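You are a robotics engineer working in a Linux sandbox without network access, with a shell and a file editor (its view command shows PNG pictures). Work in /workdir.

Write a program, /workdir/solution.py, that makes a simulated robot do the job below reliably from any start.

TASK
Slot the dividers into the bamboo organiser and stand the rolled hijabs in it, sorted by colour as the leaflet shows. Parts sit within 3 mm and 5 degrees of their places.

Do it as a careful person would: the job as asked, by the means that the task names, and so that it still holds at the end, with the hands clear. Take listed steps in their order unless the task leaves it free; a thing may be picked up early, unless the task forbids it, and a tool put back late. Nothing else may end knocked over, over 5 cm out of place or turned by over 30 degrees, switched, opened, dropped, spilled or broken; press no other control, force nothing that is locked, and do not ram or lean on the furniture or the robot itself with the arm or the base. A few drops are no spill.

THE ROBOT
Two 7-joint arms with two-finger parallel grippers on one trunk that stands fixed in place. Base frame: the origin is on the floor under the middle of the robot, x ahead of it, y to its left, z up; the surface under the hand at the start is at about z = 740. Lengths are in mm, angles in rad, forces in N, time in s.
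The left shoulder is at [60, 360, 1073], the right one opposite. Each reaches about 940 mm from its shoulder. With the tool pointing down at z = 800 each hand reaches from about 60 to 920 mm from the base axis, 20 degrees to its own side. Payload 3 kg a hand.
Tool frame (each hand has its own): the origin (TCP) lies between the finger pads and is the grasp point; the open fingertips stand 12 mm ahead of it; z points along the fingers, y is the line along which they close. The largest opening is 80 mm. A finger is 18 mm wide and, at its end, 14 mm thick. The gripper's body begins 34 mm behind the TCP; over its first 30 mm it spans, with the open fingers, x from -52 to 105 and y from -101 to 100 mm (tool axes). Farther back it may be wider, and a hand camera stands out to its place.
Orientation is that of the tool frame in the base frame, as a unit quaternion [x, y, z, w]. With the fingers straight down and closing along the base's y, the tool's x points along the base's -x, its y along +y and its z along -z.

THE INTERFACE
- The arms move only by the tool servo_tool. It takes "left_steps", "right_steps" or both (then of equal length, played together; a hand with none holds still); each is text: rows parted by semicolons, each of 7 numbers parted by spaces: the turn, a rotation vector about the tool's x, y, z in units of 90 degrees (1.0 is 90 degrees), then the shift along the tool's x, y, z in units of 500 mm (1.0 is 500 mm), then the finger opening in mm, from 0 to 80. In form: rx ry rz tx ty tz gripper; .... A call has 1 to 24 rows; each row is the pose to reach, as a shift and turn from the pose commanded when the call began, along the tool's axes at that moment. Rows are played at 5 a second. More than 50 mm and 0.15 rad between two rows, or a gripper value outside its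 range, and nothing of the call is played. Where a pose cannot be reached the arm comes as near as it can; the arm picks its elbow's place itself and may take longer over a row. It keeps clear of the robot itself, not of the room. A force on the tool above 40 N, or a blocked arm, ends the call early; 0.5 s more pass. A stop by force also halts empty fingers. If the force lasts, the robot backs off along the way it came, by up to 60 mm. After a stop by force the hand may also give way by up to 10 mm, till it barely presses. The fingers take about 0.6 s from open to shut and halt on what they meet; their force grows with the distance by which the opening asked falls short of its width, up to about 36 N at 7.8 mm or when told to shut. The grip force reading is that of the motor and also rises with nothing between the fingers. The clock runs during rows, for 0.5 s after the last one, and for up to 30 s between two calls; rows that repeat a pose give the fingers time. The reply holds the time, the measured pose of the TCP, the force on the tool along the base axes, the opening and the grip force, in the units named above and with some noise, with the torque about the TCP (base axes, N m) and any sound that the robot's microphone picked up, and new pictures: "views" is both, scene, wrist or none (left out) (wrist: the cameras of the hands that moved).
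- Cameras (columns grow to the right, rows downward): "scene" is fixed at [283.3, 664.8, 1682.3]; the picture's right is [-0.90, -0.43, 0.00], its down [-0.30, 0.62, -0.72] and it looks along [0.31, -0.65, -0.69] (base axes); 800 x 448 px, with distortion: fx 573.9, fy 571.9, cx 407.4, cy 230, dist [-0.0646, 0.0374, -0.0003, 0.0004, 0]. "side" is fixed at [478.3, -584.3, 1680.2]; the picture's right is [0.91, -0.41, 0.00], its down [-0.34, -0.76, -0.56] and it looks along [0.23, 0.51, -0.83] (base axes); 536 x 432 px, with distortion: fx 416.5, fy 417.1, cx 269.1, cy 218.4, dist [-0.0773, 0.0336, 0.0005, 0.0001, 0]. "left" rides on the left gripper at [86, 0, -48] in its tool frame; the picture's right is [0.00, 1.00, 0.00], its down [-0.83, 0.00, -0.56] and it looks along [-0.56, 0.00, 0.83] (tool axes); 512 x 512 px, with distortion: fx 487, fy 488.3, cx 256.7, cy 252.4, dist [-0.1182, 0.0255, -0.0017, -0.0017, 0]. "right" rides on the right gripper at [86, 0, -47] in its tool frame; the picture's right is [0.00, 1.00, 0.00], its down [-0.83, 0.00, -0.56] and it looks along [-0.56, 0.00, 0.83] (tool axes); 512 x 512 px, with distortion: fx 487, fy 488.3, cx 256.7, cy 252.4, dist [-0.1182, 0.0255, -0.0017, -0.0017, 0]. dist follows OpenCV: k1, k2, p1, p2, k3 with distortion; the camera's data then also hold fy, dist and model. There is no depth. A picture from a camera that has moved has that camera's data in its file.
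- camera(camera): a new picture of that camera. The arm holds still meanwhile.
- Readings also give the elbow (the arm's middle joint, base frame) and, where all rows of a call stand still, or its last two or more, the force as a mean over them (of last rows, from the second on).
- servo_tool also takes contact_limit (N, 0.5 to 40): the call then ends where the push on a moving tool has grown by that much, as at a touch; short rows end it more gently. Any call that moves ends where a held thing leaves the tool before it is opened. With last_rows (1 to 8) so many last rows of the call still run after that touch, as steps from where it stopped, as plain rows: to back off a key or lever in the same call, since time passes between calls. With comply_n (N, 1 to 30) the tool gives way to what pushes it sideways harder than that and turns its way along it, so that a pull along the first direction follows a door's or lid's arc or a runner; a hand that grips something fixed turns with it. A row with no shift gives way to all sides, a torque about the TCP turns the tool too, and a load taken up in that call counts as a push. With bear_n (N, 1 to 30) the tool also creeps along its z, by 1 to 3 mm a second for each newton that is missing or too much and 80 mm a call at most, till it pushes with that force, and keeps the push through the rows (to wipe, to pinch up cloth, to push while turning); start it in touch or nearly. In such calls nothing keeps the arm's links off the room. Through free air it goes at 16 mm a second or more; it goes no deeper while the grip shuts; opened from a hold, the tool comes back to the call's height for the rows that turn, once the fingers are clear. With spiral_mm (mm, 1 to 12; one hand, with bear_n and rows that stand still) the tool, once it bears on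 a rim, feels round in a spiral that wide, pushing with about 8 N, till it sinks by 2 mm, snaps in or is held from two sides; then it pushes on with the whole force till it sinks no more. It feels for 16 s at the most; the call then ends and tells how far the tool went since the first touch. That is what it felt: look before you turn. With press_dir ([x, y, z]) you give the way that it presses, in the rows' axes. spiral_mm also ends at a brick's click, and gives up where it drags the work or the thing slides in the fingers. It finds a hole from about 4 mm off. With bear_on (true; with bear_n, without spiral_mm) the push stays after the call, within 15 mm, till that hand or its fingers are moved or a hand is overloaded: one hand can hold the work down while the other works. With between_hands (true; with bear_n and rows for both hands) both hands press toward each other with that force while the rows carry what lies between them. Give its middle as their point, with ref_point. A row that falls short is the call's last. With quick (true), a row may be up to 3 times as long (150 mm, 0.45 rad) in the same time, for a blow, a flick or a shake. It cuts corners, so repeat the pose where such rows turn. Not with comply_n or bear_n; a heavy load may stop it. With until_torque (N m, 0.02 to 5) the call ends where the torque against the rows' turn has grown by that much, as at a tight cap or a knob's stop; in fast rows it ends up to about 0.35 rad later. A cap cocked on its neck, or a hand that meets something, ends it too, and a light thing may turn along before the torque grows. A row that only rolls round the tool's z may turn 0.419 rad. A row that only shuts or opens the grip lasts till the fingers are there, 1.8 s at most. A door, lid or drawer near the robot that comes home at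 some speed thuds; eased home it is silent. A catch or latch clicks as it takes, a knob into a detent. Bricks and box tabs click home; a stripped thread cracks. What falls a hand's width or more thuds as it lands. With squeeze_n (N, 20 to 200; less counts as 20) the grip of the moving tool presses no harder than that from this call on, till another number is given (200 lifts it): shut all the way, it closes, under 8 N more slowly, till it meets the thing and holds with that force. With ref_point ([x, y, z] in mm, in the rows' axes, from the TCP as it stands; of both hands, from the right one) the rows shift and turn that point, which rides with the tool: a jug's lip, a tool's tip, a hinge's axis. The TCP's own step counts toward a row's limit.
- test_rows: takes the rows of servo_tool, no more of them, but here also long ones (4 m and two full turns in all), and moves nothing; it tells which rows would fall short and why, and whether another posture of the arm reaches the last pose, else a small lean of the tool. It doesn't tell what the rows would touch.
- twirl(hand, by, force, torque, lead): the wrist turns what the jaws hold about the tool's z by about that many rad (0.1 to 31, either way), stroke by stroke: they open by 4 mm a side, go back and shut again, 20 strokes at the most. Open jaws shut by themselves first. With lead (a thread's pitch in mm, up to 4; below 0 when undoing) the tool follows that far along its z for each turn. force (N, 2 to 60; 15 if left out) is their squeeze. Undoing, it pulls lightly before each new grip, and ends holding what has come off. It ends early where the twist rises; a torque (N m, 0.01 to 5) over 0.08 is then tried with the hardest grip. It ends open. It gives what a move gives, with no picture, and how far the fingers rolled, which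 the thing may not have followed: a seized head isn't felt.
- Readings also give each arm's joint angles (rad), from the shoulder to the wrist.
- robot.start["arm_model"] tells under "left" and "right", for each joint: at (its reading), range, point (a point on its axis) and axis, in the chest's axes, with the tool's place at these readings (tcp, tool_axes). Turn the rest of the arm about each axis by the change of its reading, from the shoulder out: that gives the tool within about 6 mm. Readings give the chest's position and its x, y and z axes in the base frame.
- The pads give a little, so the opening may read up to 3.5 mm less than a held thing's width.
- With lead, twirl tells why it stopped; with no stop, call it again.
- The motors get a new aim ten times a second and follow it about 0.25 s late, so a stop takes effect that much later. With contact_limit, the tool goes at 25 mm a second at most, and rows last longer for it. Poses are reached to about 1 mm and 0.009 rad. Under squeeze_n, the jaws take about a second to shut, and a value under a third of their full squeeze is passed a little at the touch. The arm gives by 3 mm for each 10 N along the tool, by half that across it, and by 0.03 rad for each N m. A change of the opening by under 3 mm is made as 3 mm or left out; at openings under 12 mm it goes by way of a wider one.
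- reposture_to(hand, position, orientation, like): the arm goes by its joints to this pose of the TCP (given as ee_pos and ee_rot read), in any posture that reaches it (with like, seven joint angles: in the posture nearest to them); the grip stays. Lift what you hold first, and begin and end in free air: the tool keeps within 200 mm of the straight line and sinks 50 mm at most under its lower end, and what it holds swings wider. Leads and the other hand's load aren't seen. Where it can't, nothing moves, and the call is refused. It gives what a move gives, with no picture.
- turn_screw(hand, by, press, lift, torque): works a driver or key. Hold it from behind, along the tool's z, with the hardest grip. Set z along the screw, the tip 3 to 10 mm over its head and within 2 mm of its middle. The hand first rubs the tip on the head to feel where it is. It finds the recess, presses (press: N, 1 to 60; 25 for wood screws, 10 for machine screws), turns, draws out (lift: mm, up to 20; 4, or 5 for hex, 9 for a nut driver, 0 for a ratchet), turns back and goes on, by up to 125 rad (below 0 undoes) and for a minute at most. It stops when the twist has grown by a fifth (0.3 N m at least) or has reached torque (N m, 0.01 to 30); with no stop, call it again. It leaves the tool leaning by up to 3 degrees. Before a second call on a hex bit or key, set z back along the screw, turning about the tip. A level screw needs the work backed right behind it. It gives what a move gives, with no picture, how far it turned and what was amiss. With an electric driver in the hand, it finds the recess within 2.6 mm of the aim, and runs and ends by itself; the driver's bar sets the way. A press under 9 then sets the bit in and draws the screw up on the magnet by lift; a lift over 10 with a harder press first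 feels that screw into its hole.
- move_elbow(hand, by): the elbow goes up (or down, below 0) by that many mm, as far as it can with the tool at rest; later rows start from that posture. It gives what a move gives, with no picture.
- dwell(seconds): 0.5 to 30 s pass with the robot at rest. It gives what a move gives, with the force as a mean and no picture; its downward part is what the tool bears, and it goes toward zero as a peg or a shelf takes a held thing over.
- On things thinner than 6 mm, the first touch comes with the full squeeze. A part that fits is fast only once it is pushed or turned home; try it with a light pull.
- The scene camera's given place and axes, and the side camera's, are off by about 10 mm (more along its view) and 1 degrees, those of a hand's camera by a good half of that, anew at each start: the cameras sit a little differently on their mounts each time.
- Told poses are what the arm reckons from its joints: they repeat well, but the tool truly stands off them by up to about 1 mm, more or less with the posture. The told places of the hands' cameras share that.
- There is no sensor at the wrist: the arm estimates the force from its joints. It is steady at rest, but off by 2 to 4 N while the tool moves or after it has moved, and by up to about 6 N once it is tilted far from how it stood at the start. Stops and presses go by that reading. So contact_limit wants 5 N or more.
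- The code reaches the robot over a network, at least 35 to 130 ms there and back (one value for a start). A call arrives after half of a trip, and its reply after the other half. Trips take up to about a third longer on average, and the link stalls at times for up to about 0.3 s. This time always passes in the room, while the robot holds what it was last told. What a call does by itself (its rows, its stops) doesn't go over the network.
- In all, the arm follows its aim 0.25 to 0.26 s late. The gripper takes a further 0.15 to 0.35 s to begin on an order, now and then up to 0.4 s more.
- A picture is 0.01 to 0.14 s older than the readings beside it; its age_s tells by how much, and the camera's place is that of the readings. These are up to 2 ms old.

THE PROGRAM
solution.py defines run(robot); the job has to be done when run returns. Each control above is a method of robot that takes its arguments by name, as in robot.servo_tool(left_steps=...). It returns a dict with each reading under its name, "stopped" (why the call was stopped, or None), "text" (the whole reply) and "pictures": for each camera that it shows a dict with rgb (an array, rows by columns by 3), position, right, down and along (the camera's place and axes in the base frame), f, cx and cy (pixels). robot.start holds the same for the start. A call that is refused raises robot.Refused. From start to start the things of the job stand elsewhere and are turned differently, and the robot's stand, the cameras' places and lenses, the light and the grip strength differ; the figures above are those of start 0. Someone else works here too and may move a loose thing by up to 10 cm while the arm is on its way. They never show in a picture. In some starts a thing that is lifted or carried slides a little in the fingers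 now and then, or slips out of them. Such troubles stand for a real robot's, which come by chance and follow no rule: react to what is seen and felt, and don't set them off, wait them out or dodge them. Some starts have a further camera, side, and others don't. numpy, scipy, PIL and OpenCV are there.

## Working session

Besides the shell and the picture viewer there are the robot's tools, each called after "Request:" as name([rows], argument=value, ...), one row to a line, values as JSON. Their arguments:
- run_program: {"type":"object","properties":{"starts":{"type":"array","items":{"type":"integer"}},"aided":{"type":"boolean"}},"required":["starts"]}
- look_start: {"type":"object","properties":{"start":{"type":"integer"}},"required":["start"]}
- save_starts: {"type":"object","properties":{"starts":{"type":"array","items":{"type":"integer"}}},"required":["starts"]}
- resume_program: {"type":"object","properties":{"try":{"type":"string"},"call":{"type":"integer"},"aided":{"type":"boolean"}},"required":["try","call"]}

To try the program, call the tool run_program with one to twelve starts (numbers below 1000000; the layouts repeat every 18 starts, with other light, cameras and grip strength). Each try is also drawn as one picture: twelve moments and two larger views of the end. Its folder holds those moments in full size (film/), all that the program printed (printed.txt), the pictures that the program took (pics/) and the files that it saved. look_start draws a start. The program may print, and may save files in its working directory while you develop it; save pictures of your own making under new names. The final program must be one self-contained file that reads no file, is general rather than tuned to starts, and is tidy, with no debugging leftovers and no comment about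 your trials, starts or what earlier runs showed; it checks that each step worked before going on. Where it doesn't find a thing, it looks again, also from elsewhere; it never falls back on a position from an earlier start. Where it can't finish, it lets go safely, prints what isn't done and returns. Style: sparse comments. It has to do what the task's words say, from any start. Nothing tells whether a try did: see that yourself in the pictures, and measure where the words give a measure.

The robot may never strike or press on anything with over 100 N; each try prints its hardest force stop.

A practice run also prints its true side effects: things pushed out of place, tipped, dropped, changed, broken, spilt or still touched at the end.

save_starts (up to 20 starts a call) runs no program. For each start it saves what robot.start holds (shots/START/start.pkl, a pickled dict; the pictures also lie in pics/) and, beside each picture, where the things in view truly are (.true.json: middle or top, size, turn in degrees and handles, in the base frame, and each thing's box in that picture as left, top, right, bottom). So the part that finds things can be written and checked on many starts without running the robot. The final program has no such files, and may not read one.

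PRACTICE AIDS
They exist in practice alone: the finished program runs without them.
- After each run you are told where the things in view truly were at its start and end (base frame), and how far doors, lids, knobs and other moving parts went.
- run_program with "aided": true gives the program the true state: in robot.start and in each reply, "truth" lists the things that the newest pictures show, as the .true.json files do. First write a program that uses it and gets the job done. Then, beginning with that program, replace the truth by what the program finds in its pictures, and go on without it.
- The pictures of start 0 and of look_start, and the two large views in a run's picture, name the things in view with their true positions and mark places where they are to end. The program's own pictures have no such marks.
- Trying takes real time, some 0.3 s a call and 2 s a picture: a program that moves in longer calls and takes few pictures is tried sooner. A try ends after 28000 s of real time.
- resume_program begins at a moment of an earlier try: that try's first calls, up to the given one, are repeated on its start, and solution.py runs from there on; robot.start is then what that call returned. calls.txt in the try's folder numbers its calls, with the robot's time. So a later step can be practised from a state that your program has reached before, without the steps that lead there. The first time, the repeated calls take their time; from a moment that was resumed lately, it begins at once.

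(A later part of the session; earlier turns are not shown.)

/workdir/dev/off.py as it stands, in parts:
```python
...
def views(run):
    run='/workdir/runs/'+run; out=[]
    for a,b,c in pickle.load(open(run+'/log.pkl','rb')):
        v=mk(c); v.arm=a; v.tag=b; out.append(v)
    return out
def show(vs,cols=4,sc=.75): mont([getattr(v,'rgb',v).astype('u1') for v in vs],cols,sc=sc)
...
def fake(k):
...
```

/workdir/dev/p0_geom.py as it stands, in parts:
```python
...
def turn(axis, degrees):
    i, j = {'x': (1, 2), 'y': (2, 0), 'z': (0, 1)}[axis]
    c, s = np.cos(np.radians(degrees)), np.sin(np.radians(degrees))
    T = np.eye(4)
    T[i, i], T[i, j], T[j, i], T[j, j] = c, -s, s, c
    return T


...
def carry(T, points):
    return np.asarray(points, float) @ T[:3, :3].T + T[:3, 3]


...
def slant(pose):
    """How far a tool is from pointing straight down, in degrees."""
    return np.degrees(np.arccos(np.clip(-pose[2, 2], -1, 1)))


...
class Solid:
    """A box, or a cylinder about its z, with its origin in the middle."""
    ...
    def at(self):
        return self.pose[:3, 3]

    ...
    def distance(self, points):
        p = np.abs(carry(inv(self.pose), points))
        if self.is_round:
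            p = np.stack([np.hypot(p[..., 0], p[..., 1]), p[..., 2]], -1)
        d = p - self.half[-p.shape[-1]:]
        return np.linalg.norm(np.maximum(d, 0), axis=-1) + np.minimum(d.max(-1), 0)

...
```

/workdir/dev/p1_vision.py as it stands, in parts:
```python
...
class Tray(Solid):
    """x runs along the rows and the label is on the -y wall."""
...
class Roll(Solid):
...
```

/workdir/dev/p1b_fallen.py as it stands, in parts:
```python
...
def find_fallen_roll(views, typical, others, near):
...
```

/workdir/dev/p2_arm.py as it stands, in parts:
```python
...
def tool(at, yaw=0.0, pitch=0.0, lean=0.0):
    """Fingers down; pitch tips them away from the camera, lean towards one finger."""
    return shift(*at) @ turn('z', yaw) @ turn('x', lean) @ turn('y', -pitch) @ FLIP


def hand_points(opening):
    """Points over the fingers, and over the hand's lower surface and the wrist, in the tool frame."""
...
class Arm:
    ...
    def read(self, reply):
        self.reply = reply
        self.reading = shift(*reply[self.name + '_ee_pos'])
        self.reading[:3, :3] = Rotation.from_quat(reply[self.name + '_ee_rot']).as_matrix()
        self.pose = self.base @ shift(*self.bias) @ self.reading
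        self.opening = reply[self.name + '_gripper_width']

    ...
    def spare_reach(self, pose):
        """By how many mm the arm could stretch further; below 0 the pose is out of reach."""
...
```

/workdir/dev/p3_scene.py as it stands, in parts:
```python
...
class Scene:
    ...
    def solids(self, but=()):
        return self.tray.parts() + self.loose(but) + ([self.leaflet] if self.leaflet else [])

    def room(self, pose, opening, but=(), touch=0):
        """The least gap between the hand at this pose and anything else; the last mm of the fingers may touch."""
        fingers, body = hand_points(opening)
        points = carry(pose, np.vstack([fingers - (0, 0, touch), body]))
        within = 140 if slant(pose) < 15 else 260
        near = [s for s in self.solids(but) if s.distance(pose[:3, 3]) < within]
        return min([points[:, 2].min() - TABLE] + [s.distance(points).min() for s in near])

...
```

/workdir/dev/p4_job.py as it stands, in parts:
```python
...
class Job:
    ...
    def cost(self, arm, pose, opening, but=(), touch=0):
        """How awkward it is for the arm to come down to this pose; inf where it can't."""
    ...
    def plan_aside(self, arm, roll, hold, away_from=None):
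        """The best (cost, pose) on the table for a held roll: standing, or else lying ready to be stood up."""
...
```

```bash
cd /workdir; for s in 3 11 12; do echo == $s; grep -v '^call' runs/019_start$s/dbg.txt | grep -v ' look ' | grep -v -E '^   (seated|hover|hold|off|entry)' | cut -c1-200 | uniq -c | head -70; done
```

```text
== 3
      1   !! call 162 right _fmove stopped: stopped in row 12 (right hand): the force on the tool changed by as much as was asked; the commanded pose now lies on the row's line, as far along as the tool got [
      1    FORCED DROP Roll 8 10 [666.2  44.1 932. ]
      1    ERR green right 160.74 -63.78 39.4 -14.36 nan nan 0.0 -1.0 -1.0 -0.0
      1   NOTE _dstand ('green',) it slipped out of the fingers
      1    fallen green [678.5  81.  849.4] 0 left 1.2 0 0
      1   !! call 193 left _fmove stopped: stopped in row 14 (left hand): the force on the tool changed by as much as was asked; the commanded pose now lies on the row's line, as far along as the tool got [45
      1    placed green 0.4018246660994803
      1    ERR green left -0.03 -0.05 0.04 0.51 0.84 0.35 -0.71 -0.71 -0.71 0.71
      1    placed teal 1.758676645022178
      1    ERR teal left -0.22 -0.26 -1.62 -0.38 -1.11 -0.43 -0.71 -0.71 -0.71 0.71
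      1   NOTE _dstand ('teal',) it doesn't stand in the middle of its cell
      1    placed teal 1.9205427732550264
      1    ERR teal left -0.48 0.66 -1.86 0.78 -1.12 0.54 -0.71 -0.71 -0.71 0.71
      1   NOTE _dstand ('teal',) it doesn't stand in the middle of its cell
      1    placed teal 1.4441367801642704
      1    ERR teal left 0.47 0.48 -1.25 -0.42 -0.11 -0.48 -0.7 -0.71 -0.71 0.7
      1    FORCED DROP Roll 5 10 [ 630.1 -197.1  932. ]
      1   NOTE _dstand ('blue',) it slipped out of the fingers
      1    placed blue 1.0396102940018839
      1    ERR blue right -0.16 0.29 -1.02 0.09 -0.07 -0.37 0.71 -0.71 -0.71 -0.71
      1   NOTE _dstand ('purple',) the grip missed it
      1    placed purple 0.8966403420717866
      1    ERR purple left 0.32 0.48 0.44 1.19 1.06 0.69 -0.71 -0.71 -0.71 0.71
      1    FORCED DROP Roll 4 8 [720.3 197.1 932. ]
      1   NOTE _dstand ('yellow',) it slipped out of the fingers
      7   NOTE _dstand ('yellow',) the hand can't get at it
      1 Not done: standing the yellow hijab, standing the orange hijab, standing the red hijab, standing the pink hijab, standing the white hijab, standing the tan hijab, standing the brown hijab, standing th
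== 11
      1    FORCED DROP Roll 7 10 [ 630.6 -105.6  932. ]
      1    ERR green right 160.12 -63.57 87.17 -14.31 nan nan -0.0 -1.0 -1.0 0.0
      1   NOTE _dstand ('green',) it slipped out of the fingers
      1    fallen green [ 667.7 -102.3  821. ] 52 right 5.1 45 7
      1   !! call 196 right _fmove stopped: stopped in row 14 (right hand): the force on the tool changed by as much as was asked; the commanded pose now lies on the row's line, as far along as the tool got [
      1    placed green 0.8658617025325258
      1    ERR green right -0.39 0.45 -1.1 0.64 0.02 1.03 0.71 -0.7 -0.7 -0.71
      1    placed teal 0.4666982488648291
      1    ERR teal left -0.31 0.37 -0.39 0.56 1.02 1.01 -0.71 -0.71 -0.71 0.71
      1    FORCED DROP Roll 8 10 [ 649.1 -187.4  932. ]
      1    ERR blue left -64.31 0.37 41.73 -0.67 nan nan -0.71 -0.71 -0.71 0.71
      1   NOTE _dstand ('blue',) it slipped out of the fingers
      2   NOTE _dstand ('blue',) the hand can't get at it
      1    fallen blue [ 617.8 -266.5  763. ] 91 right 10.0 45 46
      1   !! call 317 right _fmove stopped: stopped in row 14 (right hand): the force on the tool changed by as much as was asked; the commanded pose now lies on the row's line, as far along as the tool got [
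      1    placed blue 0.43629128359469427
      1    ERR blue right 0.0 -0.03 0.25 -0.06 1.03 -0.01 0.71 -0.71 -0.71 -0.71
      1    placed purple 1.6692168739442736
      1    ERR purple left 0.6 -0.05 0.51 -1.36 1.01 -1.02 -0.71 -0.7 -0.7 0.71
      1    FORCED DROP Roll 9 14 [644.7  74.6 932. ]
      1   NOTE _dstand ('yellow',) it slipped out of the fingers
      7   NOTE _dstand ('yellow',) the hand can't get at it
      1 Not done: standing the yellow hijab, standing the orange hijab, standing the red hijab, standing the pink hijab, standing the white hijab, standing the tan hijab, standing the brown hijab, standing th
== 12
      1    FORCED DROP Roll 9 10 [635.1  41.6 932. ]
      1    ERR green right 159.47 -64.06 0.15 1.36 nan nan 0.0 -1.0 -1.0 -0.0
      1   NOTE _dstand ('green',) it slipped out of the fingers
      1    fallen green [639.4   4.7 818.9] 59 right 4.5 30 29
      1   !! call 195 right _fmove stopped: stopped in row 14 (right hand): the force on the tool changed by as much as was asked; the commanded pose now lies on the row's line, as far along as the tool got [
      1    placed green 0.905937600402406
      1    ERR green left -0.96 0.57 -1.06 0.79 -0.54 1.7 -0.71 -0.71 -0.71 0.71
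      1    placed teal 0.542542237859907
      1    ERR teal left 0.3 0.54 -0.33 -0.13 0.41 0.23 -0.71 -0.7 -0.7 0.71
      1    FORCED DROP Roll 5 10 [ 597.3 -252.8  932. ]
      1   NOTE _dstand ('blue',) it slipped out of the fingers
      1    placed blue 0.703634750387725
      1    ERR blue right 0.18 0.76 -0.44 0.85 0.92 1.64 0.71 -0.71 -0.71 -0.71
      1    placed purple 0.5691856047929432
      1    ERR purple left 0.26 0.39 -0.11 -0.1 0.54 1.45 -0.71 -0.7 -0.7 0.71
      1    FORCED DROP Roll 4 8 [659.4 213.2 932. ]
      1   NOTE _dstand ('yellow',) it slipped out of the fingers
      1    placed yellow 1.3285180133870593
      1    ERR yellow left 0.69 0.29 0.23 1.22 1.03 1.58 -0.71 -0.71 -0.71 0.71
      1    placed orange 0.35489662821060475
      1    ERR orange right 0.03 0.14 -0.32 0.15 0.07 1.37 0.71 -0.71 -0.71 -0.71
      1    FORCED DROP Roll 9 13 [618.6 110.8 932. ]
      1    ERR red right -63.97 0.14 -1.32 -0.42 nan nan 0.71 -0.71 -0.71 -0.71
      1   NOTE _dstand ('red',) it slipped out of the fingers
      1    fallen red [603.7  21.7 854. ] 82 right 7.7 45 41
      1   !! call 385 right _fmove stopped: stopped in row 12 (right hand): the force on the tool changed by as much as was asked; the commanded pose now lies on the row's line, as far along as the tool got [
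      1   NOTE _dstand ('red',) the right hand was held up
      1    fallen red [604.1  22.7 853.4] 80 right 7.8 45 35
      1   !! call 408 right _fmove stopped: stopped in row 14 (right hand): the force on the tool changed by as much as was asked; the commanded pose now lies on the row's line, as far along as the tool got [
      1    placed red 1.1646565088238012
      1    ERR red left -0.13 -0.34 -0.96 -0.65 0.05 -0.22 -0.7 -0.71 -0.71 0.7
      1    placed pink 0.18645019900848597
      1    ERR pink right 0.51 -0.15 0.43 0.13 1.13 -0.21 0.71 -0.7 -0.7 -0.71
      1    FORCED DROP Roll 5 10 [ 507.2 -128.8  932. ]
      1    ERR white right 192.51 63.85 164.62 -10.89 nan nan 0.71 -0.7 -0.7 -0.71
      1   NOTE _dstand ('white',) it slipped out of the fingers
      1    fallen white [ 517.9 -100.5  820.4] 54 right 6.5 15 40
      1   !! call 489 right _fmove stopped: stopped in row 14 (right hand): the force on the tool changed by as much as was asked; the commanded pose now lies on the row's line, as far along as the tool got [
      1    placed white 0.773084750604125
      1    ERR white right -0.06 -0.41 0.47 -0.39 0.23 1.08 0.71 -0.71 -0.71 -0.71
      1    FORCED DROP Roll 7 10 [479.3 135.2 932. ]
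      1    ERR tan right -64.06 -0.41 -82.27 -20.36 nan nan 0.71 -0.71 -0.71 -0.71
      1   NOTE _dstand ('tan',) it slipped out of the fingers
      1   NOTE _dstand ('tan',) the hand can't get at it
      1    fallen tan [474.4 177.6 763. ] 90 left 8.0 45 45
      1   !! call 569 left _fmove stopped: stopped in row 14 (left hand): the force on the tool changed by as much as was asked; the commanded pose now lies on the row's line, as far along as the tool got [39
      1   !! call 593 right _fmove stopped: stopped in row 14 (right hand): the force on the tool changed by as much as was asked; the commanded pose now lies on the row's line, as far along as the tool got [
      1    placed tan 1.78399675587409
      1    ERR tan right 0.93 0.52 1.45 0.74 1.34 2.27 0.7 -0.71 -0.71 -0.7
      1   NOTE _dstand ('tan',) it doesn't stand in the middle of its cell
      1    placed tan 0.3742547737291445
      1    ERR tan left 0.01 -0.31 0.37 -0.34 0.65 0.12 -0.71 -0.71 -0.71 0.71
      1    placed brown 1.441656846519839
      1    ERR brown right 0.55 -0.55 0.7 -1.56 nan nan 0.71 -0.71 -0.71 -0.71
      1    FORCED DROP Roll 8 11 [551.    7.1 932. ]
      1    ERR black right -63.45 -0.55 -80.24 22.69 nan nan 0.71 -0.71 -0.71 -0.71
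      1   NOTE _dstand ('black',) it slipped out of the fingers
      7   NOTE _dstand ('black',) the hand can't get at it
      1 Not done: standing the black hijab, checking the hijabs (the hand can't get at it).
```

```bash
cd /workdir; cat dev/off.py dev/v.py; ls runs/019_start3; ls runs/019_start3/film
```

```text
for f in ('p0_geom','p1_vision','p1b_fallen','p2_arm','p3_scene','p4_job'): exec(compile(open(f'/workdir/dev/{f}.py').read(),f,'exec'))
import pickle,sys,glob,time,json,types; sys.path.insert(0,'/workdir/dev'); from mont import mont
np.set_printoptions(precision=2,suppress=True,linewidth=200)
def mk(d):
    v=View.__new__(View); v.__dict__.update(d)
    if v.rgb.ndim<3: v.rgb=cv2.imdecode(v.rgb,1)
    v.rgb=v.rgb.astype('f4'); v.blockers=[b if isinstance(b,Solid) else Solid(*b) for b in v.blockers]
    if 'mount' in d: v.pose=d.get('base',np.eye(4))@v.told@v.mount
    return v
def load(run):
    L,t=pickle.load(open(run+'/log.pkl','rb')); return [(a,b,mk(c)) for a,b,c in L],t
def views(run):
    run='/workdir/runs/'+run; out=[]
    for a,b,c in pickle.load(open(run+'/log.pkl','rb')):
        v=mk(c); v.arm=a; v.tag=b; out.append(v)
    return out
def show(vs,cols=4,sc=.75): mont([getattr(v,'rgb',v).astype('u1') for v in vs],cols,sc=sc)
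def draw(v,thing,others=(),im=None,col=(255,0,0),sc=1):
    im=cv2.resize(v.rgb.astype('u1'),None,fx=sc,fy=sc,interpolation=cv2.INTER_CUBIC) if im is None else im
    p,_=visible_edges(v,thing,others)
    for q in v.project(carry(thing.pose,p)): cv2.circle(im,tuple(np.rint(((q+.5)*sc-.5)*16).astype(int)),12,col,-1,cv2.LINE_AA,4)
    return im
RUNS=['runs/005_start14']+sorted(glob.glob('runs/006_*'))
def layout(k):
    things=[]
    for f in glob.glob(f'/workdir/shots/{k}/**/*.true.json',recursive=True):
        j=json.load(open(f)); j=j if isinstance(j,list) else j.get('things',j)
        for t in j:
            if not any(t['name']==u['name'] and t['centre']==u['centre'] for u in things): things.append(t)
    return things
def fake(k):
    r=types.SimpleNamespace(start=pickle.load(open(f'/workdir/shots/{k}/start.pkl','rb'))); job=Job(r); T=layout(k); sc=job.scene
    P=lambda t:shift(*t['centre'])@turn('z',t['yaw'])
    sc.tray=Tray(P([t for t in T if t['name']=='bamboo organiser'][0]))
    sc.rolls=[Roll(shift(*t['centre'])) for t in T if t['name']=='rolled hijab']
    sc.spare=sorted([Divider(P(t),'long' in t['name']) for t in T if 'divider' in t['name']],key=lambda d:(not d.is_long,d.at[0]))
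    foot=845 if max(d.at[0] for d in sc.spare)<835 else 896
    sc.leaflet=Solid(shift(foot,0,740)@turn('y',30)@shift(50),(50,1000,400))
    return job
exec(open('dev/off.py').read())
V=views(sys.argv[1]); idx=[int(a) for a in sys.argv[4:]]
show([V[i] for i in idx],int(sys.argv[2]),float(sys.argv[3]))
calls.pkl
calls.txt
dbg.txt
film
film.png
log.pkl
pics
printed.txt
solution.py
00_0s.png
01_40s.png
02_65s.png
03_102s.png
04_145s.png
05_209s.png
06_263s.png
07_382s.png
08_528s.png
09_705s.png
10_788s.png
11_876s.png
```

```bash
cd /workdir; cat dev/p0_geom.py; cat dev/p1b_fallen.py
```

```text
"""Slots the dividers into the bamboo organiser and stands the rolled hijabs in it by colour."""
import itertools

import cv2
import numpy as np
from scipy import ndimage
from scipy.optimize import least_squares, linear_sum_assignment
from scipy.spatial.transform import Rotation

TABLE = 740.0
TRAY_HALF = np.array([134.0, 102.0, 32.0])
WALL, FLOOR = 6.0, 5.0
RIM = TABLE + 2 * TRAY_HALF[2]
LONG_HALF = np.array([127.0, 2.0, 29.0])
SHORT_HALF = np.array([95.0, 2.0, 29.0])
ROLL_HALF = np.array([24.0, 24.0, 46.0])
LONG_GROOVES = (32.0, -32.0)
SHORT_GROOVES = (-64.0, 0.0, 64.0)
SPIRAL_PITCH = 5.8
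TRAVEL = 950.0

# The leaflet's plan, from the back row to the row by the label, each from left to right.
PLAN = (('green', 'teal', 'blue', 'purple'),
        ('yellow', 'orange', 'red', 'pink'),
        ('white', 'tan', 'brown', 'black'))
COLOURS = {'green': (88, 110, 66), 'teal': (49, 99, 97), 'blue': (46, 59, 92), 'purple': (98, 67, 105),
           'yellow': (184, 149, 52), 'orange': (135, 70, 38), 'red': (122, 44, 48), 'pink': (155, 106, 112),
           'white': (182, 179, 172), 'tan': (167, 141, 107), 'brown': (85, 59, 44), 'black': (48, 47, 47)}


# ---------------------------------------------------------------- geometry

def shift(x=0.0, y=0.0, z=0.0):
    T = np.eye(4)
    T[:3, 3] = x, y, z
    return T


def turn(axis, degrees):
    i, j = {'x': (1, 2), 'y': (2, 0), 'z': (0, 1)}[axis]
    c, s = np.cos(np.radians(degrees)), np.sin(np.radians(degrees))
    T = np.eye(4)
    T[i, i], T[i, j], T[j, i], T[j, j] = c, -s, s, c
    return T


def twist(v):
    T = shift(*v[:3])
    T[:3, :3] = cv2.Rodrigues(np.array(v[3:], float))[0]
    return T


def untwist(T):
    return np.r_[T[:3, 3], Rotation.from_matrix(T[:3, :3]).as_rotvec()]


def inv(T):
    return np.linalg.inv(T)


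def carry(T, points):
    return np.asarray(points, float) @ T[:3, :3].T + T[:3, 3]


def unit(v):
    return v / np.maximum(np.linalg.norm(v, axis=-1, keepdims=True), 1e-9)


def heading(T):
    return np.degrees(np.arctan2(T[1, 0], T[0, 0]))


def wrap(degrees, period=360.0):
    return (degrees + period / 2) % period - period / 2


def raised(pose, by):
    return shift(z=by) @ pose


def at_height(pose, z):
    return raised(pose, z - pose[2, 3])


def backed(pose, by):
    return pose @ shift(z=-by)


def slant(pose):
    """How far a tool is from pointing straight down, in degrees."""
    return np.degrees(np.arccos(np.clip(-pose[2, 2], -1, 1)))


def apart(A, B):
    """Distance in mm and angle in degrees between two poses."""
    v = untwist(inv(A) @ B)
    return np.linalg.norm(v[:3]), np.degrees(np.linalg.norm(v[3:]))


class Solid:
    """A box, or a cylinder about its z, with its origin in the middle."""

    def __init__(self, pose, half, is_round=False):
        self.pose, self.half, self.is_round = pose, np.array(half, float), is_round

    @property
    def at(self):
        return self.pose[:3, 3]

    @property
    def lowest(self):
        return self.at[2] - np.abs(self.pose[2, :3]) @ self.half

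    def distance(self, points):
        p = np.abs(carry(inv(self.pose), points))
        if self.is_round:
            p = np.stack([np.hypot(p[..., 0], p[..., 1]), p[..., 2]], -1)
        d = p - self.half[-p.shape[-1]:]
        return np.linalg.norm(np.maximum(d, 0), axis=-1) + np.minimum(d.max(-1), 0)

    def hides(self, eye, points, grow=0.0):
        back = inv(self.pose)
        start = carry(back, eye)
        ray = carry(back, points) - start + 1e-9
        half = self.half + grow
        a, b = (-half - start) / ray, (half - start) / ray
        enter, leave = np.minimum(a, b), np.maximum(a, b)
        if self.is_round:
            square = (ray[:, :2] ** 2).sum(1)
            middle = -(ray[:, :2] @ start[:2]) / square
            gap = middle ** 2 - (start[:2] @ start[:2] - half[0] ** 2) / square
            root = np.where(gap > 0, np.sqrt(np.abs(gap)), -1.0)
            enter[:, 0], leave[:, 0] = middle - root, middle + root
        return np.maximum(enter.max(1), 0) < np.minimum(leave.min(1), 1)


def along_lines(lines, spacing):
    """Points and tangents spread over line segments."""
    points, tangents = [], []
    for a, b in np.asarray(lines, float):
        n = max(2, int(np.linalg.norm(b - a) / spacing))
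        points.append(a + (b - a) * ((np.arange(n) + 0.5) / n)[:, None])
        tangents.append(np.tile(unit(b - a), (n, 1)))
    return np.vstack(points), np.vstack(tangents)


# ---------------------------------------------------------------- pictures

class View:
    """A picture with its camera's place, as told and as corrected."""

    def __init__(self, picture):
        self.rgb = np.asarray(picture['rgb'], np.float32)
        self.focal = np.array([picture['f'], picture.get('fy', picture['f'])])
        self.centre = np.array([picture['cx'], picture['cy']])
        self.dist = np.array(picture.get('dist', np.zeros(5)), float)
        self.told = shift(*picture['position'])
        axes = np.array([picture['right'], picture['down'], picture['along']]).T
        self.told[:3, :3] = Rotation.from_matrix(axes).as_matrix()
        self.pose = self.told
        self.blockers = []

    @property
    def eye(self):
        return self.pose[:3, 3]

    def project(self, points, pose=None):
        pose = self.pose if pose is None else pose
        q = (np.asarray(points, float) - pose[:3, 3]) @ pose[:3, :3]
        depth = np.maximum(q[..., 2], 1e-3)
        x, y = np.clip(q[..., 0] / depth, -1.2, 1.2), np.clip(q[..., 1] / depth, -1.2, 1.2)
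        k1, k2, p1, p2, k3 = self.dist
        r = x * x + y * y
        bent = [x * k + 2 * p1 * x * y + p2 * (r + 2 * x * x),
                y * k + 2 * p2 * x * y + p1 * (r + 2 * y * y)]
        return np.stack(bent, -1) * self.focal + self.centre

    def rays(self, pixels):
        K = np.array([[self.focal[0], 0, self.centre[0]], [0, self.focal[1], self.centre[1]], [0, 0, 1]])
        flat = cv2.undistortPoints(np.array(pixels, float).reshape(-1, 1, 2), K, self.dist).reshape(-1, 2)
        return unit(np.c_[flat, np.ones(len(flat))] @ self.pose[:3, :3].T)

    def on_level(self, pixels, z):
        rays = self.rays(pixels)
        return self.eye + rays * (z - self.eye[2]) / np.minimum(rays[:, 2:], -0.2)

    def inside(self, pixels, border=3):
        size = np.array(self.rgb.shape[1::-1])
        return ((pixels >= border) & (pixels <= size - 1 - border)).all(-1)

    def sees(self, points, others=(), border=6):
        points = np.atleast_2d(points)
        seen = self.inside(self.project(points), border)
        for solid in [*self.blockers, *others]:
            seen &= ~solid.hides(self.eye, points, 1.5)
        return seen

    def sample(self, pixels, image=None):
        image = self.rgb if image is None else image
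        flat = np.asarray(pixels, np.float32).reshape(len(pixels), -1, 2)
        values = cv2.remap(image, flat[..., 0], flat[..., 1], cv2.INTER_LINEAR, borderMode=cv2.BORDER_REPLICATE)
        return values.reshape(np.shape(pixels)[:-1] + image.shape[2:])

    def flatten(self, plane, xs, ys):
        """The picture redrawn on a plane's grid (rows follow ys), and where it has data."""
        x, y = np.meshgrid(xs, ys)
        points = carry(plane, np.stack([x, y, 0 * x], -1))
        pixels = self.project(points)
        valid = self.inside(pixels)
        for solid in self.blockers:
            valid[valid] = ~solid.hides(self.eye, points[valid], 1.5)
        return self.sample(pixels), valid

    def normals(self, points, tangents):
        pixels = self.project(points)
        along = unit(self.project(points + 0.2 * tangents) - pixels)
        return pixels, np.stack([-along[:, 1], along[:, 0]], -1)

    def edge_profiles(self, pixels, normals, reach):
        """Edge strength at half-pixel steps across each of the given edge points."""
        steps = np.arange(-reach - 2.5, reach + 2.6, 0.5)
        sideways = np.stack([normals[:, 1], -normals[:, 0]], -1)
        grid = (pixels[:, None, None] + steps[:, None, None] * normals[:, None, None]
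                + np.arange(-2, 3)[:, None] * sideways[:, None, None])
        colour = self.sample(grid).mean(2)
        slope = ndimage.gaussian_filter1d(colour, 1.3, axis=1, order=1)
        level = ndimage.gaussian_filter1d(colour.mean(2), 4, axis=1)
        return steps[5:-5], (np.linalg.norm(slope, axis=2) * 100 / (level + 40))[:, 5:-5]

    def find_edges(self, points, tangents, reach):
        """For each model point: the edge's pixel, its normal, and whether one was found."""
        pixels, normals = self.normals(points, tangents)
        steps, strength = self.edge_profiles(pixels, normals, reach)
        inner = strength[:, 1:-1]
        peaks = (inner >= strength[:, :-2]) & (inner > strength[:, 2:]) & (inner > 1.2)
        merit = np.where(peaks, np.sqrt(inner) * np.exp(-(steps[1:-1] / reach) ** 2), 0)
        rows, best = np.arange(len(points)), merit.argmax(1) + 1
        a, b, c = (strength[rows, best + k] for k in (-1, 0, 1))
        offset = steps[best] + 0.25 * np.clip((a - c) / np.minimum(a - 2 * b + c, -1e-6), -1, 1)
        return pixels + offset[:, None] * normals, normals, merit.max(1) > 0


# ---------------------------------------------------------------- things that have fallen

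def colour_share(view, typical):
    """For each pixel, how likely it is to show a small thing of this shade rather than the rest."""
    rgb = cv2.GaussianBlur(view.rgb, (0, 0), 1.5)
    colour = np.exp(typical[:3] + 4 * typical[3]) - 8
    light = (rgb.sum(2, keepdims=True) + 1) / colour.sum()
    tint = (shade(rgb) - shade(light * colour))[..., :3] @ np.array([[1, 1], [-1, 1], [0, -2]]) / [1.41, 2.45]
    miss = np.dstack([tint / 0.065, np.log(light) / 0.6 - 0.1])
    bins = tuple(np.clip(np.rint(2 * miss) + 10, 0, 20).astype(int).transpose(2, 0, 1))
    common = np.zeros((21, 21, 21))
    np.add.at(common, bins, 8 / light.size)
    common = ndimage.gaussian_filter(common, 0.8)[bins]
    fitting = np.exp(-(miss ** 2).sum(2) / 2) / 15.7
    return (fitting / (fitting + 5 * common + 0.002)).astype(np.float32)


def pointing(at, axis):
    """A pose with its z along the axis and its y level."""
    return (shift(*at) @ turn('z', np.degrees(np.arctan2(axis[1], axis[0])))
            @ turn('y', np.degrees(np.arccos(np.clip(axis[2], -1, 1)))))


def guess_rolls(views, typical, others, near, count):
    """Likely poses of a roll of this shade, by the space that its colour fills in all the views."""
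    step = 6.0
    axes = near[0] + span(250, step), near[1] + span(250, step), np.arange(TABLE - 9, TABLE + 190, step)
    grid = np.stack(np.meshgrid(*axes, indexing='ij'), -1)
    points = grid.reshape(-1, 3)
    total, seen_by = np.zeros(len(points)), np.zeros(len(points))
    for view in views:
        pixels = view.project(points)
        seen = view.inside(pixels)
        seen[seen] = view.sees(points[seen], others)
        share = view.sample(pixels.reshape(len(grid), -1, 2), colour_share(view, typical)).ravel()
        total += seen * np.log(share + 0.1)
        seen_by += seen
    filled = np.exp((total - 1.5) / (seen_by + 0.65)) - 0.1
    filled[np.min([points[:, 2] - TABLE] + [solid.distance(points) for solid in others], 0) < -1] = -0.15
    filled = filled.reshape(grid.shape[:3])
    blobs = ndimage.gaussian_filter(filled, 2.5)
    peaks = np.argwhere(blobs == ndimage.maximum_filter(blobs, 9))
    body = np.array([(r * np.cos(a + z), r * np.sin(a + z), z) for z in range(-42, 43, 7)
                     for r, n in ((10, 3), (20, 7)) for a in np.arange(n) * 2 * np.pi / n])
    turns = [turn('z', yaw) @ turn('y', tilt) for tilt in range(0, 91, 15)
             for yaw in np.arange(0, 180 if tilt == 90 else 360, 15 / max(np.sin(np.radians(tilt)), 0.04))]
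    moves = np.array(list(itertools.product(span(24, 6), repeat=3)))
    guesses = []
    for peak in sorted(peaks, key=lambda p: -blobs[tuple(p)])[:count]:
        scores = [ndimage.map_coordinates(filled, (peak + (moves[:, None] + carry(t, body)) / step).T, order=0).mean(0)
                  for t in turns]
        best, move = np.unravel_index(np.argmax(scores), np.shape(scores))
        guesses.append((np.max(scores), shift(*grid[tuple(peak)] + moves[move]) @ turns[best]))
    return sorted(guesses, key=lambda guess: -guess[0])


def fit_roll(views, pose, others):
    """The share of the outline borne out by a roll near this pose, and that roll."""
    roll = Roll(pose)
    for wide in (2, 1):
        grid, tilts = wide * span(6, 1.5), wide * span(0.12, 0.04)
        search_edges(views, roll, {0: grid, 1: grid, 2: grid, 3: tilts, 4: tilts}, others)
    share, visible = fit_edges(views, roll, (4, 4, 4, 0.08, 0.08, 0), others)
    return share * min(1, visible / 150), roll


def top_evidence(views, roll):
    """Above 0 where the spirals show the roll's z end to be its top; the underside's winds the other way."""
    evidence = 0.0
    for view, (sign, flip) in itertools.product(views, ((1, 0), (-1, 180))):
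        end = roll.pose @ turn('y', flip) @ shift(z=ROLL_HALF[2])
        flat, valid = view.flatten(end, span(28, 0.5), span(28, 0.5))
        if unit(view.eye - end[:3, 3]) @ end[:3, 2] > 0.4 and valid.all():
            top, underside = (spiral_match(picture, 0.5)[48:65, 48:65].max() for picture in (flat, flat[::-1]))
            evidence += sign * (top - underside)
    return evidence


def find_fallen_roll(views, typical, others, near):
    fits = [(filled, *fit_roll(views, pose, others))
            for filled, pose in guess_rolls(views, typical, others, near, 4) if filled > 0.07]
    fits = [(filled + 2 * share, roll) for filled, share, roll in fits if filled + 2 * share > 1.3]
    if not fits:
        return None
    roll = max(fits, key=lambda fit: fit[0])[1]
    evidence = top_evidence(views, roll) + 0.03 * roll.pose[2, 2]
    roll.pose = pointing(roll.at, roll.pose[:3, 2] * (1 if evidence > 0 else -1))
    return roll


def edge_support(view, field, points, tangents):
    """How strong an edge runs along each point's tangent; a low constant outside the picture."""
    pixels = view.project(points)
    x, y = np.moveaxis(unit(view.project(points + tangents) - pixels), -1, 0)
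    seen = view.sample(pixels, field)
    return np.where(view.inside(pixels), seen[..., 0] * (y * y - x * x) - seen[..., 1] * 2 * x * y, 0.1)


def find_lines(views, fields, others):
    """Straight edges in space that the views agree on, and that belong to nothing known."""
    detector, fans, lines = cv2.createLineSegmentDetector(), [], []
    for view in views:
        found = [detector.detect(np.clip(picture, 0, 255).astype(np.uint8))[0]
                 for picture in (16 * np.sqrt(view.rgb.mean(2)), 90 + 130 * yellowness(view.rgb))]
        ends = np.vstack([f.reshape(-1, 2, 2) for f in found if f is not None] + [[[(0, 0), (99, 0)]]])
        fans.append(view.rays(ends[np.linalg.norm(ends[:, 0] - ends[:, 1], axis=1) > 50]).reshape(-1, 2, 3))
    for (a, fan_a), (b, fan_b) in itertools.permutations(zip(views, fans), 2):
        normal_a, normal_b = (unit(np.cross(fan[:, 0], fan[:, 1])) for fan in (fan_a, fan_b))
        depth = (normal_b @ (b.eye - a.eye))[:, None] / (np.einsum('bk,aek->abe', normal_b, fan_a) + 1e-9)
        ends = a.eye + fan_a[:, None] * depth[..., None]
        sight, middle = unit(ends.mean(2) - b.eye), unit(fan_b.sum(1))
        lines.append(ends[(np.abs(normal_a @ normal_b.T) < 0.97) & (np.abs(ends[..., 2] - TABLE - 75) < 78).all(2)
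                          & ((sight * middle).sum(2) > (fan_b[:, 0] * middle).sum(1))])
    lines = np.vstack(lines)
    length = np.linalg.norm(lines[:, 1] - lines[:, 0], axis=1)
    points = lines[:, :1] + (lines[:, 1:] - lines[:, :1]) * np.linspace(0.05, 0.95, 12)[:, None]
    tangents = unit(lines[:, 1:] - lines[:, :1])
    score = np.mean([edge_support(v, f, points, tangents).mean(1) for v, f in zip(views, fields)], 0)
    known = np.min([solid.distance(points) for solid in others], 0).max(1) < 2.5
    score *= np.sqrt(length) * (length < 265) * ~known
    chosen = []
    while len(chosen) < 40 and len(score) and score.max() > 0:
        best = score.argmax()
        chosen.append(lines[best])
        off = np.linalg.norm(np.cross(lines - lines[best, 0], tangents[best]), axis=2).max(1)
        score[(off < 3.5) & (np.linalg.norm((lines - lines[best]).mean(1), axis=1) < 130)] = 0
    return chosen


def guess_dividers(views, is_long, others):
    """Likely poses of a divider, each swung about a line in space as its long edge."""
    fields = [cv2.GaussianBlur(edge_vectors(view.rgb, 0.8), (0, 0), 1.5) for view in views]
    model = Divider(np.eye(4), is_long)
    hx, _, hz = model.half
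    swings, slides = np.radians(np.arange(0, 360, 4.0)), span(hx, 2.0)
    guesses = []
    for a, b in find_lines(views, fields, others):
        x = unit(b - a)
        level = unit(np.cross(x, (0.01, 0, 1)))
        across = np.cos(swings)[:, None] * level + np.sin(swings)[:, None] * np.cross(x, level)

        def support(along, out, tangents):
            points = (a + b) / 2 + along[:, None, None] * x + out[:, None] * across[:, None, None]
            return np.mean([edge_support(v, f, points, tangents) for v, f in zip(views, fields)], 0)

        along = span(2 * hx + 4, 2.0)
        edges = ndimage.uniform_filter1d(support(along, np.array([0, 2 * hz]), x).mean(2), int(hx), axis=1)
        ribs = support(along, np.arange(6, 2 * hz, 9), across[:, None, None])

        def at(values, offset):
            return values[:, np.searchsorted(along, slides + offset - 1)]

        score = at(edges, 0) + (at(ribs.mean(2), -hx) + at(ribs.mean(2), hx)) / 2
        notches = [np.mean([at(half.mean(2), n + side) for n in model.notches for side in (-2, 2)], 0)
                   for half in (ribs[..., :3], ribs[..., 3:])]
        score = score + 0.7 * np.array(notches)
        far, swing, slide = np.unravel_index(score.argmax(), score.shape)
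        z = across[swing] * model.notched_edge * (1 if far else -1)
        pose = shift(*(a + b) / 2 + slides[slide] * x + hz * across[swing])
        pose[:3, :3] = np.c_[x, np.cross(z, x), z]
        guesses.append((score.max(), pose))
    return sorted(guesses, key=lambda guess: -guess[0])


def fit_divider(views, pose, is_long, others):
    """The share of the outline borne out by a divider near this pose, and that divider."""
    divider = Divider(pose, is_long)
    search_edges(views, divider, {1: span(4, 1), 2: span(4, 1), 3: span(0.12, 0.04),
                                  4: span(0.03, 0.01), 5: span(0.03, 0.01)}, others)
    search_edges(views, divider, {0: span(8, 0.5)}, others)
    share, visible = fit_edges(views, divider, (3, 3, 3, 0.08, 0.03, 0.03), others)
    return share * min(1, visible / 200), divider


def plain_face(views, divider, others):
    """Whether the views show, where this divider would be, a face that isn't bamboo."""
    hx, _, hz = divider.half
    points = carry(divider.pose, list(itertools.product(np.linspace(10 - hx, hx - 10, 14), [0], (-20, -7, 7, 20))))
    colours = np.vstack([view.sample(view.project(points))[view.sees(points, others)] for view in views])
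    return len(colours) > 40 and np.percentile(yellowness(colours), 65) < 0.55


def find_fallen_divider(views, is_long, others):
    poses = []
    for _, pose in guess_dividers(views, is_long, others):
        if (len(poses) < 10 and all(apart(pose, p)[0] > 4 or abs(pose[:3, 2] @ p[:3, 2]) < 0.99 for p in poses)
                and plain_face(views, Divider(pose, is_long), others)):
            poses.append(pose)
    fits = [fit_divider(views, pose @ turn('x', flip), is_long, others) for pose in poses for flip in (0, 180)]
    fits = [fit for fit in fits if fit[0] > 0.76 and plain_face(views, fit[1], others)]
    return max(fits, key=lambda fit: fit[0])[1] if fits else None
```

```bash
cd /workdir; cat > dev/t20.py <<'E'
exec(open('dev/off.py').read())
ims=[]
for run,back in (('019_start3',(2,4)),('019_start11',(2,4)),('019_start12',(2,4))):
    V=views(run); n=len(V)
    idx=[i for i,v in enumerate(V) if v.tag=='view'][-5:]
    ims+= [V[idx[1]],V[idx[2]],V[idx[4]]]
    print(run,[ (t['name'],t['centre']) for t in V[idx[1]].truth if 'roll' in t['name'] or 'organ' in t['name']])
show(ims,3,.8)
E
python3 dev/t20.py
```

```text
019_start3 [('bamboo organiser', [632.0, 27.0, 772.0]), ('rolled hijab', [693.0, 125.0, 791.0]), ('rolled hijab', [695.0, 62.0, 791.0]), ('rolled hijab', [698.0, -2.0, 791.0]), ('rolled hijab', [702.0, -67.0, 791.0]), ('rolled hijab', [692.0, 231.0, 764.0]), ('rolled hijab', [383.0, -266.0, 786.0]), ('rolled hijab', [760.0, 347.0, 786.0]), ('rolled hijab', [815.0, -277.0, 786.0]), ('rolled hijab', [431.0, -152.0, 786.0]), ('rolled hijab', [522.0, 325.0, 786.0])]
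019_start11 [('bamboo organiser', [586.0, -70.0, 772.0]), ('rolled hijab', [652.0, 26.0, 791.0]), ('rolled hijab', [652.0, -39.0, 791.0]), ('rolled hijab', [651.0, -103.0, 791.0]), ('rolled hijab', [650.0, -167.0, 791.0]), ('rolled hijab', [680.0, 114.0, 764.0]), ('rolled hijab', [453.0, -360.0, 786.0]), ('rolled hijab', [708.0, 240.0, 786.0]), ('rolled hijab', [775.0, -349.0, 786.0]), ('rolled hijab', [417.0, -186.0, 786.0]), ('rolled hijab', [414.0, 113.0, 786.0])]
019_start12 [('bamboo organiser', [581.0, -16.0, 772.0]), ('rolled hijab', [644.0, 83.0, 791.0]), ('rolled hijab', [645.0, 18.0, 791.0]), ('rolled hijab', [649.0, -46.0, 791.0]), ('rolled hijab', [651.0, -110.0, 791.0]), ('rolled hijab', [582.0, 80.0, 791.0]), ('rolled hijab', [579.0, 13.0, 796.0]), ('rolled hijab', [583.0, -48.0, 791.0]), ('rolled hijab', [586.0, -113.0, 791.0]), ('rolled hijab', [515.0, 77.0, 791.0]), ('rolled hijab', [517.0, 13.0, 791.0])]
```

View /workdir/pics/a.png

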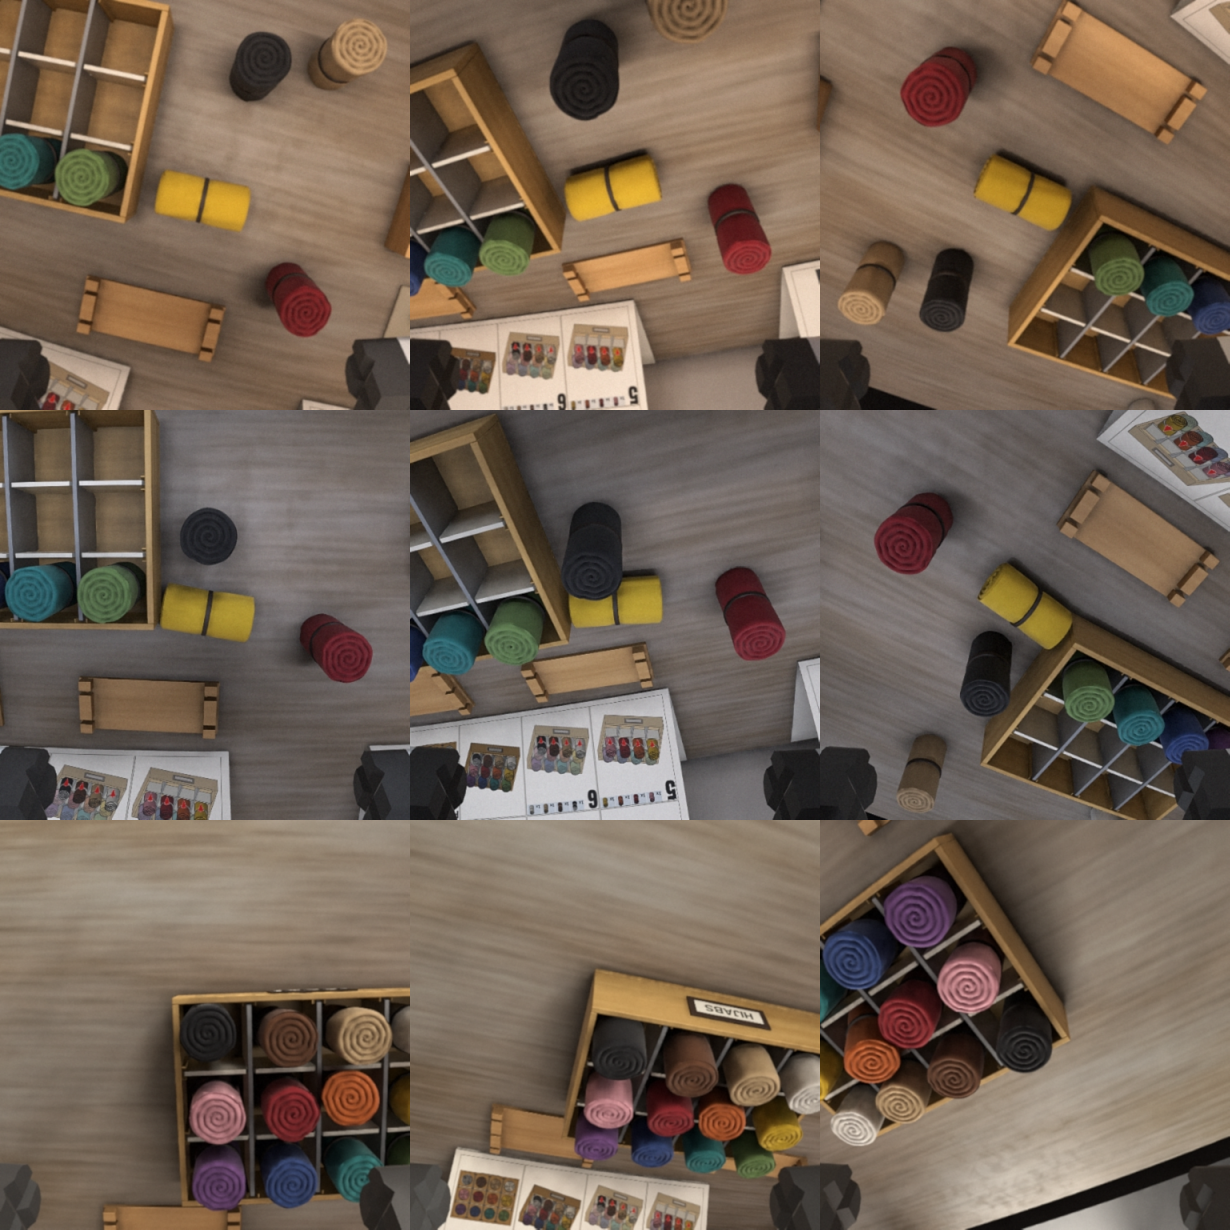

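```bash
cd /workdir; cat >> dev/off.py <<'E'
def scene_at(run,k,v):
    job=fake(k); sc=job.scene; sc.tray=Tray(v.tray[0]); sc.tray.dividers=list(v.tray[1]); sc.leaflet=Solid(v.leaflet,sc.leaflet.half); sc.spare=[]
    sc.rolls=[]
    for p,c in v.rolls:
        r=Roll(p); r.colour=c; sc.rolls.append(r)
    return job
E
grep -n "def find_leaflet" -A32 dev/p1_vision.py | tail -8; grep -n "class Roll" -A45 dev/p1_vision.py
cat > dev/t21.py <<'E'
exec(open('dev/off.py').read())
for run,k,col in (('019_start3',3,'yellow'),('019_start11',11,'yellow'),('019_start12',12,'black')):
    V=views(run); idx=[i for i,v in enumerate(V) if v.tag=='view'][-5:]
    job=scene_at(run,k,V[idx[-1]]); sc=job.scene
    sc.rolls=[r for r in sc.rolls if r.colour not in (col,None)]
    print([(r.colour,r.at.round()) for r in sc.rolls])
    roll=find_fallen_roll([V[i] for i in idx],sc.shades[col],sc.solids(),np.array({3:(692,231,764),11:(680,114,764),12:(520,-110,790)}[k]))
    print(roll.pose)
    plans, palm = [], hand_points(66)[1]
    for angle, along, spin, facing in itertools.product(range(0, 136, 15), (29, 15, 0, -15, -29), range(-180, 180, 20), (0, 180)):
        hold = turn('z', spin) @ tool((0, 0, along), 0, angle) @ turn('z', facing)
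        grasp = roll.pose @ hold
        if slant(grasp) < 50 and roll.distance(carry(grasp, palm)).min() > 2:
            base = slant(grasp) / 25 + 4 * abs(grasp[2, 1]) + (angle / 25 if angle < 50 else 6 + abs(along) / 30)
            plans += [(base + job.cost(arm, grasp, 66), arm, hold,angle,along,spin,facing,sc.room(grasp,66),arm.spare_reach(grasp)) for arm in job.arms]
    plans.sort(key=lambda p:(p[0],-p[7]))
    for p in plans[:8]: print(round(p[0],1),p[1].name,*np.round(p[3:],1), job.plan_aside(p[1],roll,p[2])[0] if p[0]<np.inf else '')
    pickle.dump(roll.pose,open(f'/tmp/roll{k}.pkl','wb'))
E
python3 dev/t21.py
```

```text
364-        if abs(plane[1]) < 0.6 and 0.1 < plane[2] < 1.2 and near.sum() > best.sum():
365-            best = near
366-    if best.sum() < 20:
367-        return None
368-    foot, sideways, back = np.linalg.lstsq(design[best], points[best, 0], rcond=None)[0]
369-    pose = (shift(foot, 0, TABLE) @ turn('z', -np.degrees(np.arctan(sideways)))
370-            @ turn('y', np.degrees(np.arctan(back / np.hypot(1, sideways)))) @ shift(50))
371-    return Solid(pose, (50, 1000, 400))
61:class Roll(Solid):
62-    def __init__(self, pose):
63-        super().__init__(pose, ROLL_HALF, True)
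64-        self.shades, self.trail, self.colour, self.seen_in = [], [], None, 0
65-
66-    @property
67-    def top(self):
68-        return carry(self.pose, (0, 0, ROLL_HALF[2]))
69-
70-    @property
71-    def stands(self):
72-        """Whether it has been seen from several sides at one place, as only a standing roll is."""
73-        return len(self.trail) > 1 and np.ptp(self.trail, axis=0).max() < 6
74-
75-    def edges(self, eye):
76-        """Its outline and the two edges of its band."""
77-        eye = carry(inv(self.pose), eye)
78-        facing = np.arctan2(eye[1], eye[0])
79-        half_seen = np.arccos(24 / max(np.hypot(*eye[:2]), 25))
80-        rims = [(23.3 * np.cos(a), 23.3 * np.sin(a)) for a in (facing - half_seen, facing + half_seen)]
81-        parts = [along_lines([[(*rim, 6 * s), (*rim, 42 * s)] for rim in rims for s in (-1, 1)], 3)]
82-        for radius, z in ((22.8, -45.5), (24.3, -2.4), (24.3, 2.4), (22.8, 45.5)):
83-            reach = np.pi if abs(z) > 40 and eye[2] / z > 1 else 0.85 * half_seen
84-            a = facing + span(reach, 0.13)
85-            parts.append((np.c_[radius * np.cos(a), radius * np.sin(a), z + 0 * a], np.c_[-np.sin(a), np.cos(a), 0 * a]))
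86-        return tuple(np.vstack(part) for part in zip(*parts))
87-
88-
89-# ---------------------------------------------------------------- fitting edges
90-
91-def visible_edges(view, thing, others):
92-    points, tangents = thing.edges(view.eye)
93-    seen = view.sees(carry(thing.pose, points), others)
94-    return points[seen], tangents[seen]
95-
96-
97-def search_edges(views, thing, ranges, others=()):
98-    """Moves the thing to the best of a grid of small offsets; ranges: {twist index: values}."""
99-    offsets = np.array(list(itertools.product(*ranges.values())), np.float32)
100-    score = np.zeros(len(offsets))
101-    for view in views:
102-        points, tangents = visible_edges(view, thing, others)
103-        if len(points) < 5:
104-            continue
105-        pixels, normals = view.normals(carry(thing.pose, points), tangents @ thing.pose[:3, :3].T)
106-        slopes = [((view.project(carry(thing.pose @ twist(np.eye(6)[k] * 1e-3), points)) - pixels)Traceback (most recent call last):
  File "/workdir/dev/t21.py", line 4, in <module>
    job=scene_at(run,k,V[idx[-1]]); sc=job.scene
  File "<string>", line 41, in scene_at
  File "<string>", line 32, in fake
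  File "p4_job", line 37, in __init__
  File "p2_arm", line 73, in __init__
  File "p2_arm", line 83, in picture
AttributeError: 'types.SimpleNamespace' object has no attribute 'camera'
```

```bash
cd /workdir; sed -i "s|r=types.SimpleNamespace(start=pickle.load(open(f'/workdir/shots/{k}/start.pkl','rb'))); job|r=types.SimpleNamespace(start=pickle.load(open(f'/workdir/shots/{k}/start.pkl','rb'))); r.camera=lambda camera:r.start; job|" dev/off.py; python3 dev/t21.py
```

```text
[('teal', array([695.,  61., 791.])), ('red', array([759., 346., 786.])), ('black', array([557., 248., 786.])), ('tan', array([523., 325., 786.])), ('white', array([ 431., -152.,  786.])), ('brown', array([ 716., -210.,  786.])), ('pink', array([ 815., -277.,  786.])), ('orange', array([ 384., -266.,  786.])), ('green', array([693., 124., 791.])), ('blue', array([698.,  -3., 791.])), ('purple', array([703., -68., 791.]))]
[[  0.    -1.    -0.05 693.25]
 [ -0.01  -0.05   1.   229.87]
 [ -1.     0.    -0.01 762.82]
 [  0.     0.     0.     1.  ]]
8.1 left 90.0 0.0 0.0 180.0 9.7 151.7 inf
8.6 left 90.0 15.0 0.0 180.0 9.6 155.2 inf
8.9 left 75.0 0.0 0.0 180.0 8.7 160.4 inf
9.0 left 90.0 29.0 0.0 180.0 9.9 158.1 inf
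9.4 left 75.0 -15.0 0.0 180.0 8.8 157.7 inf
9.4 left 75.0 15.0 0.0 180.0 8.6 162.8 inf
9.7 left 75.0 15.0 0.0 0.0 8.6 162.8 inf
9.8 left 75.0 -29.0 0.0 180.0 8.9 154.9 inf
[('teal', array([653., -39., 791.])), ('tan', array([416., 112., 786.])), ('black', array([604., 115., 786.])), ('red', array([708., 240., 786.])), ('white', array([ 419., -187.,  786.])), ('purple', array([ 652., -166.,  791.])), ('pink', array([ 773., -347.,  786.])), ('brown', array([ 685., -286.,  786.])), ('orange', array([ 454., -360.,  786.])), ('green', array([653.,  26., 791.])), ('blue', array([ 653., -104.,  791.]))]
[[ -0.     0.99  -0.16 681.53]
 [ -0.02  -0.16  -0.99 113.16]
 [ -1.     0.     0.02 762.  ]
 [  0.     0.     0.     1.  ]]
11.8 left 105.0 -29.0 0.0 180.0 4.6 140.4 inf
inf right 105.0 -29.0 0.0 180.0 4.6 -47.4 
inf left 105.0 -15.0 0.0 180.0 -5.3 139.0 
inf right 105.0 -15.0 0.0 180.0 -5.3 -36.7 
inf left 90.0 -29.0 -20.0 180.0 -6.2 64.2 
inf right 90.0 -29.0 -20.0 180.0 -6.2 -56.4 
inf left 105.0 0.0 -20.0 180.0 -7.5 69.3 
inf right 105.0 0.0 -20.0 180.0 -7.5 -76.6 
[('purple', array([ 649., -109.,  791.])), ('brown', array([517., -51., 791.])), ('pink', array([ 585., -112.,  791.])), ('green', array([640.,  84., 791.])), ('blue', array([647., -44., 791.])), ('yellow', array([578.,  80., 791.])), ('teal', array([642.,  19., 791.])), ('red', array([581., -47., 791.])), ('white', array([511.,  77., 791.])), ('tan', array([515.,  13., 791.]))]
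[[   0.91    0.41   -0.04  512.13]
 [   0.41   -0.91   -0.02 -120.99]
 [  -0.04    0.     -1.    790.57]
 [   0.      0.      0.      1.  ]]
inf left 135.0 -29.0 -40.0 0.0 0.0 70.1 
inf right 135.0 -29.0 -40.0 0.0 0.0 -100.0 
inf left 135.0 -29.0 -40.0 180.0 0.0 -100.0 
inf right 135.0 -29.0 -40.0 180.0 0.0 106.5 
inf left 135.0 -29.0 -20.0 0.0 -0.3 120.4 
inf right 135.0 -29.0 -20.0 0.0 -0.3 -100.0 
inf left 135.0 -29.0 -20.0 180.0 -0.3 120.4 
inf right 135.0 -29.0 -20.0 180.0 -0.3 97.1 
```

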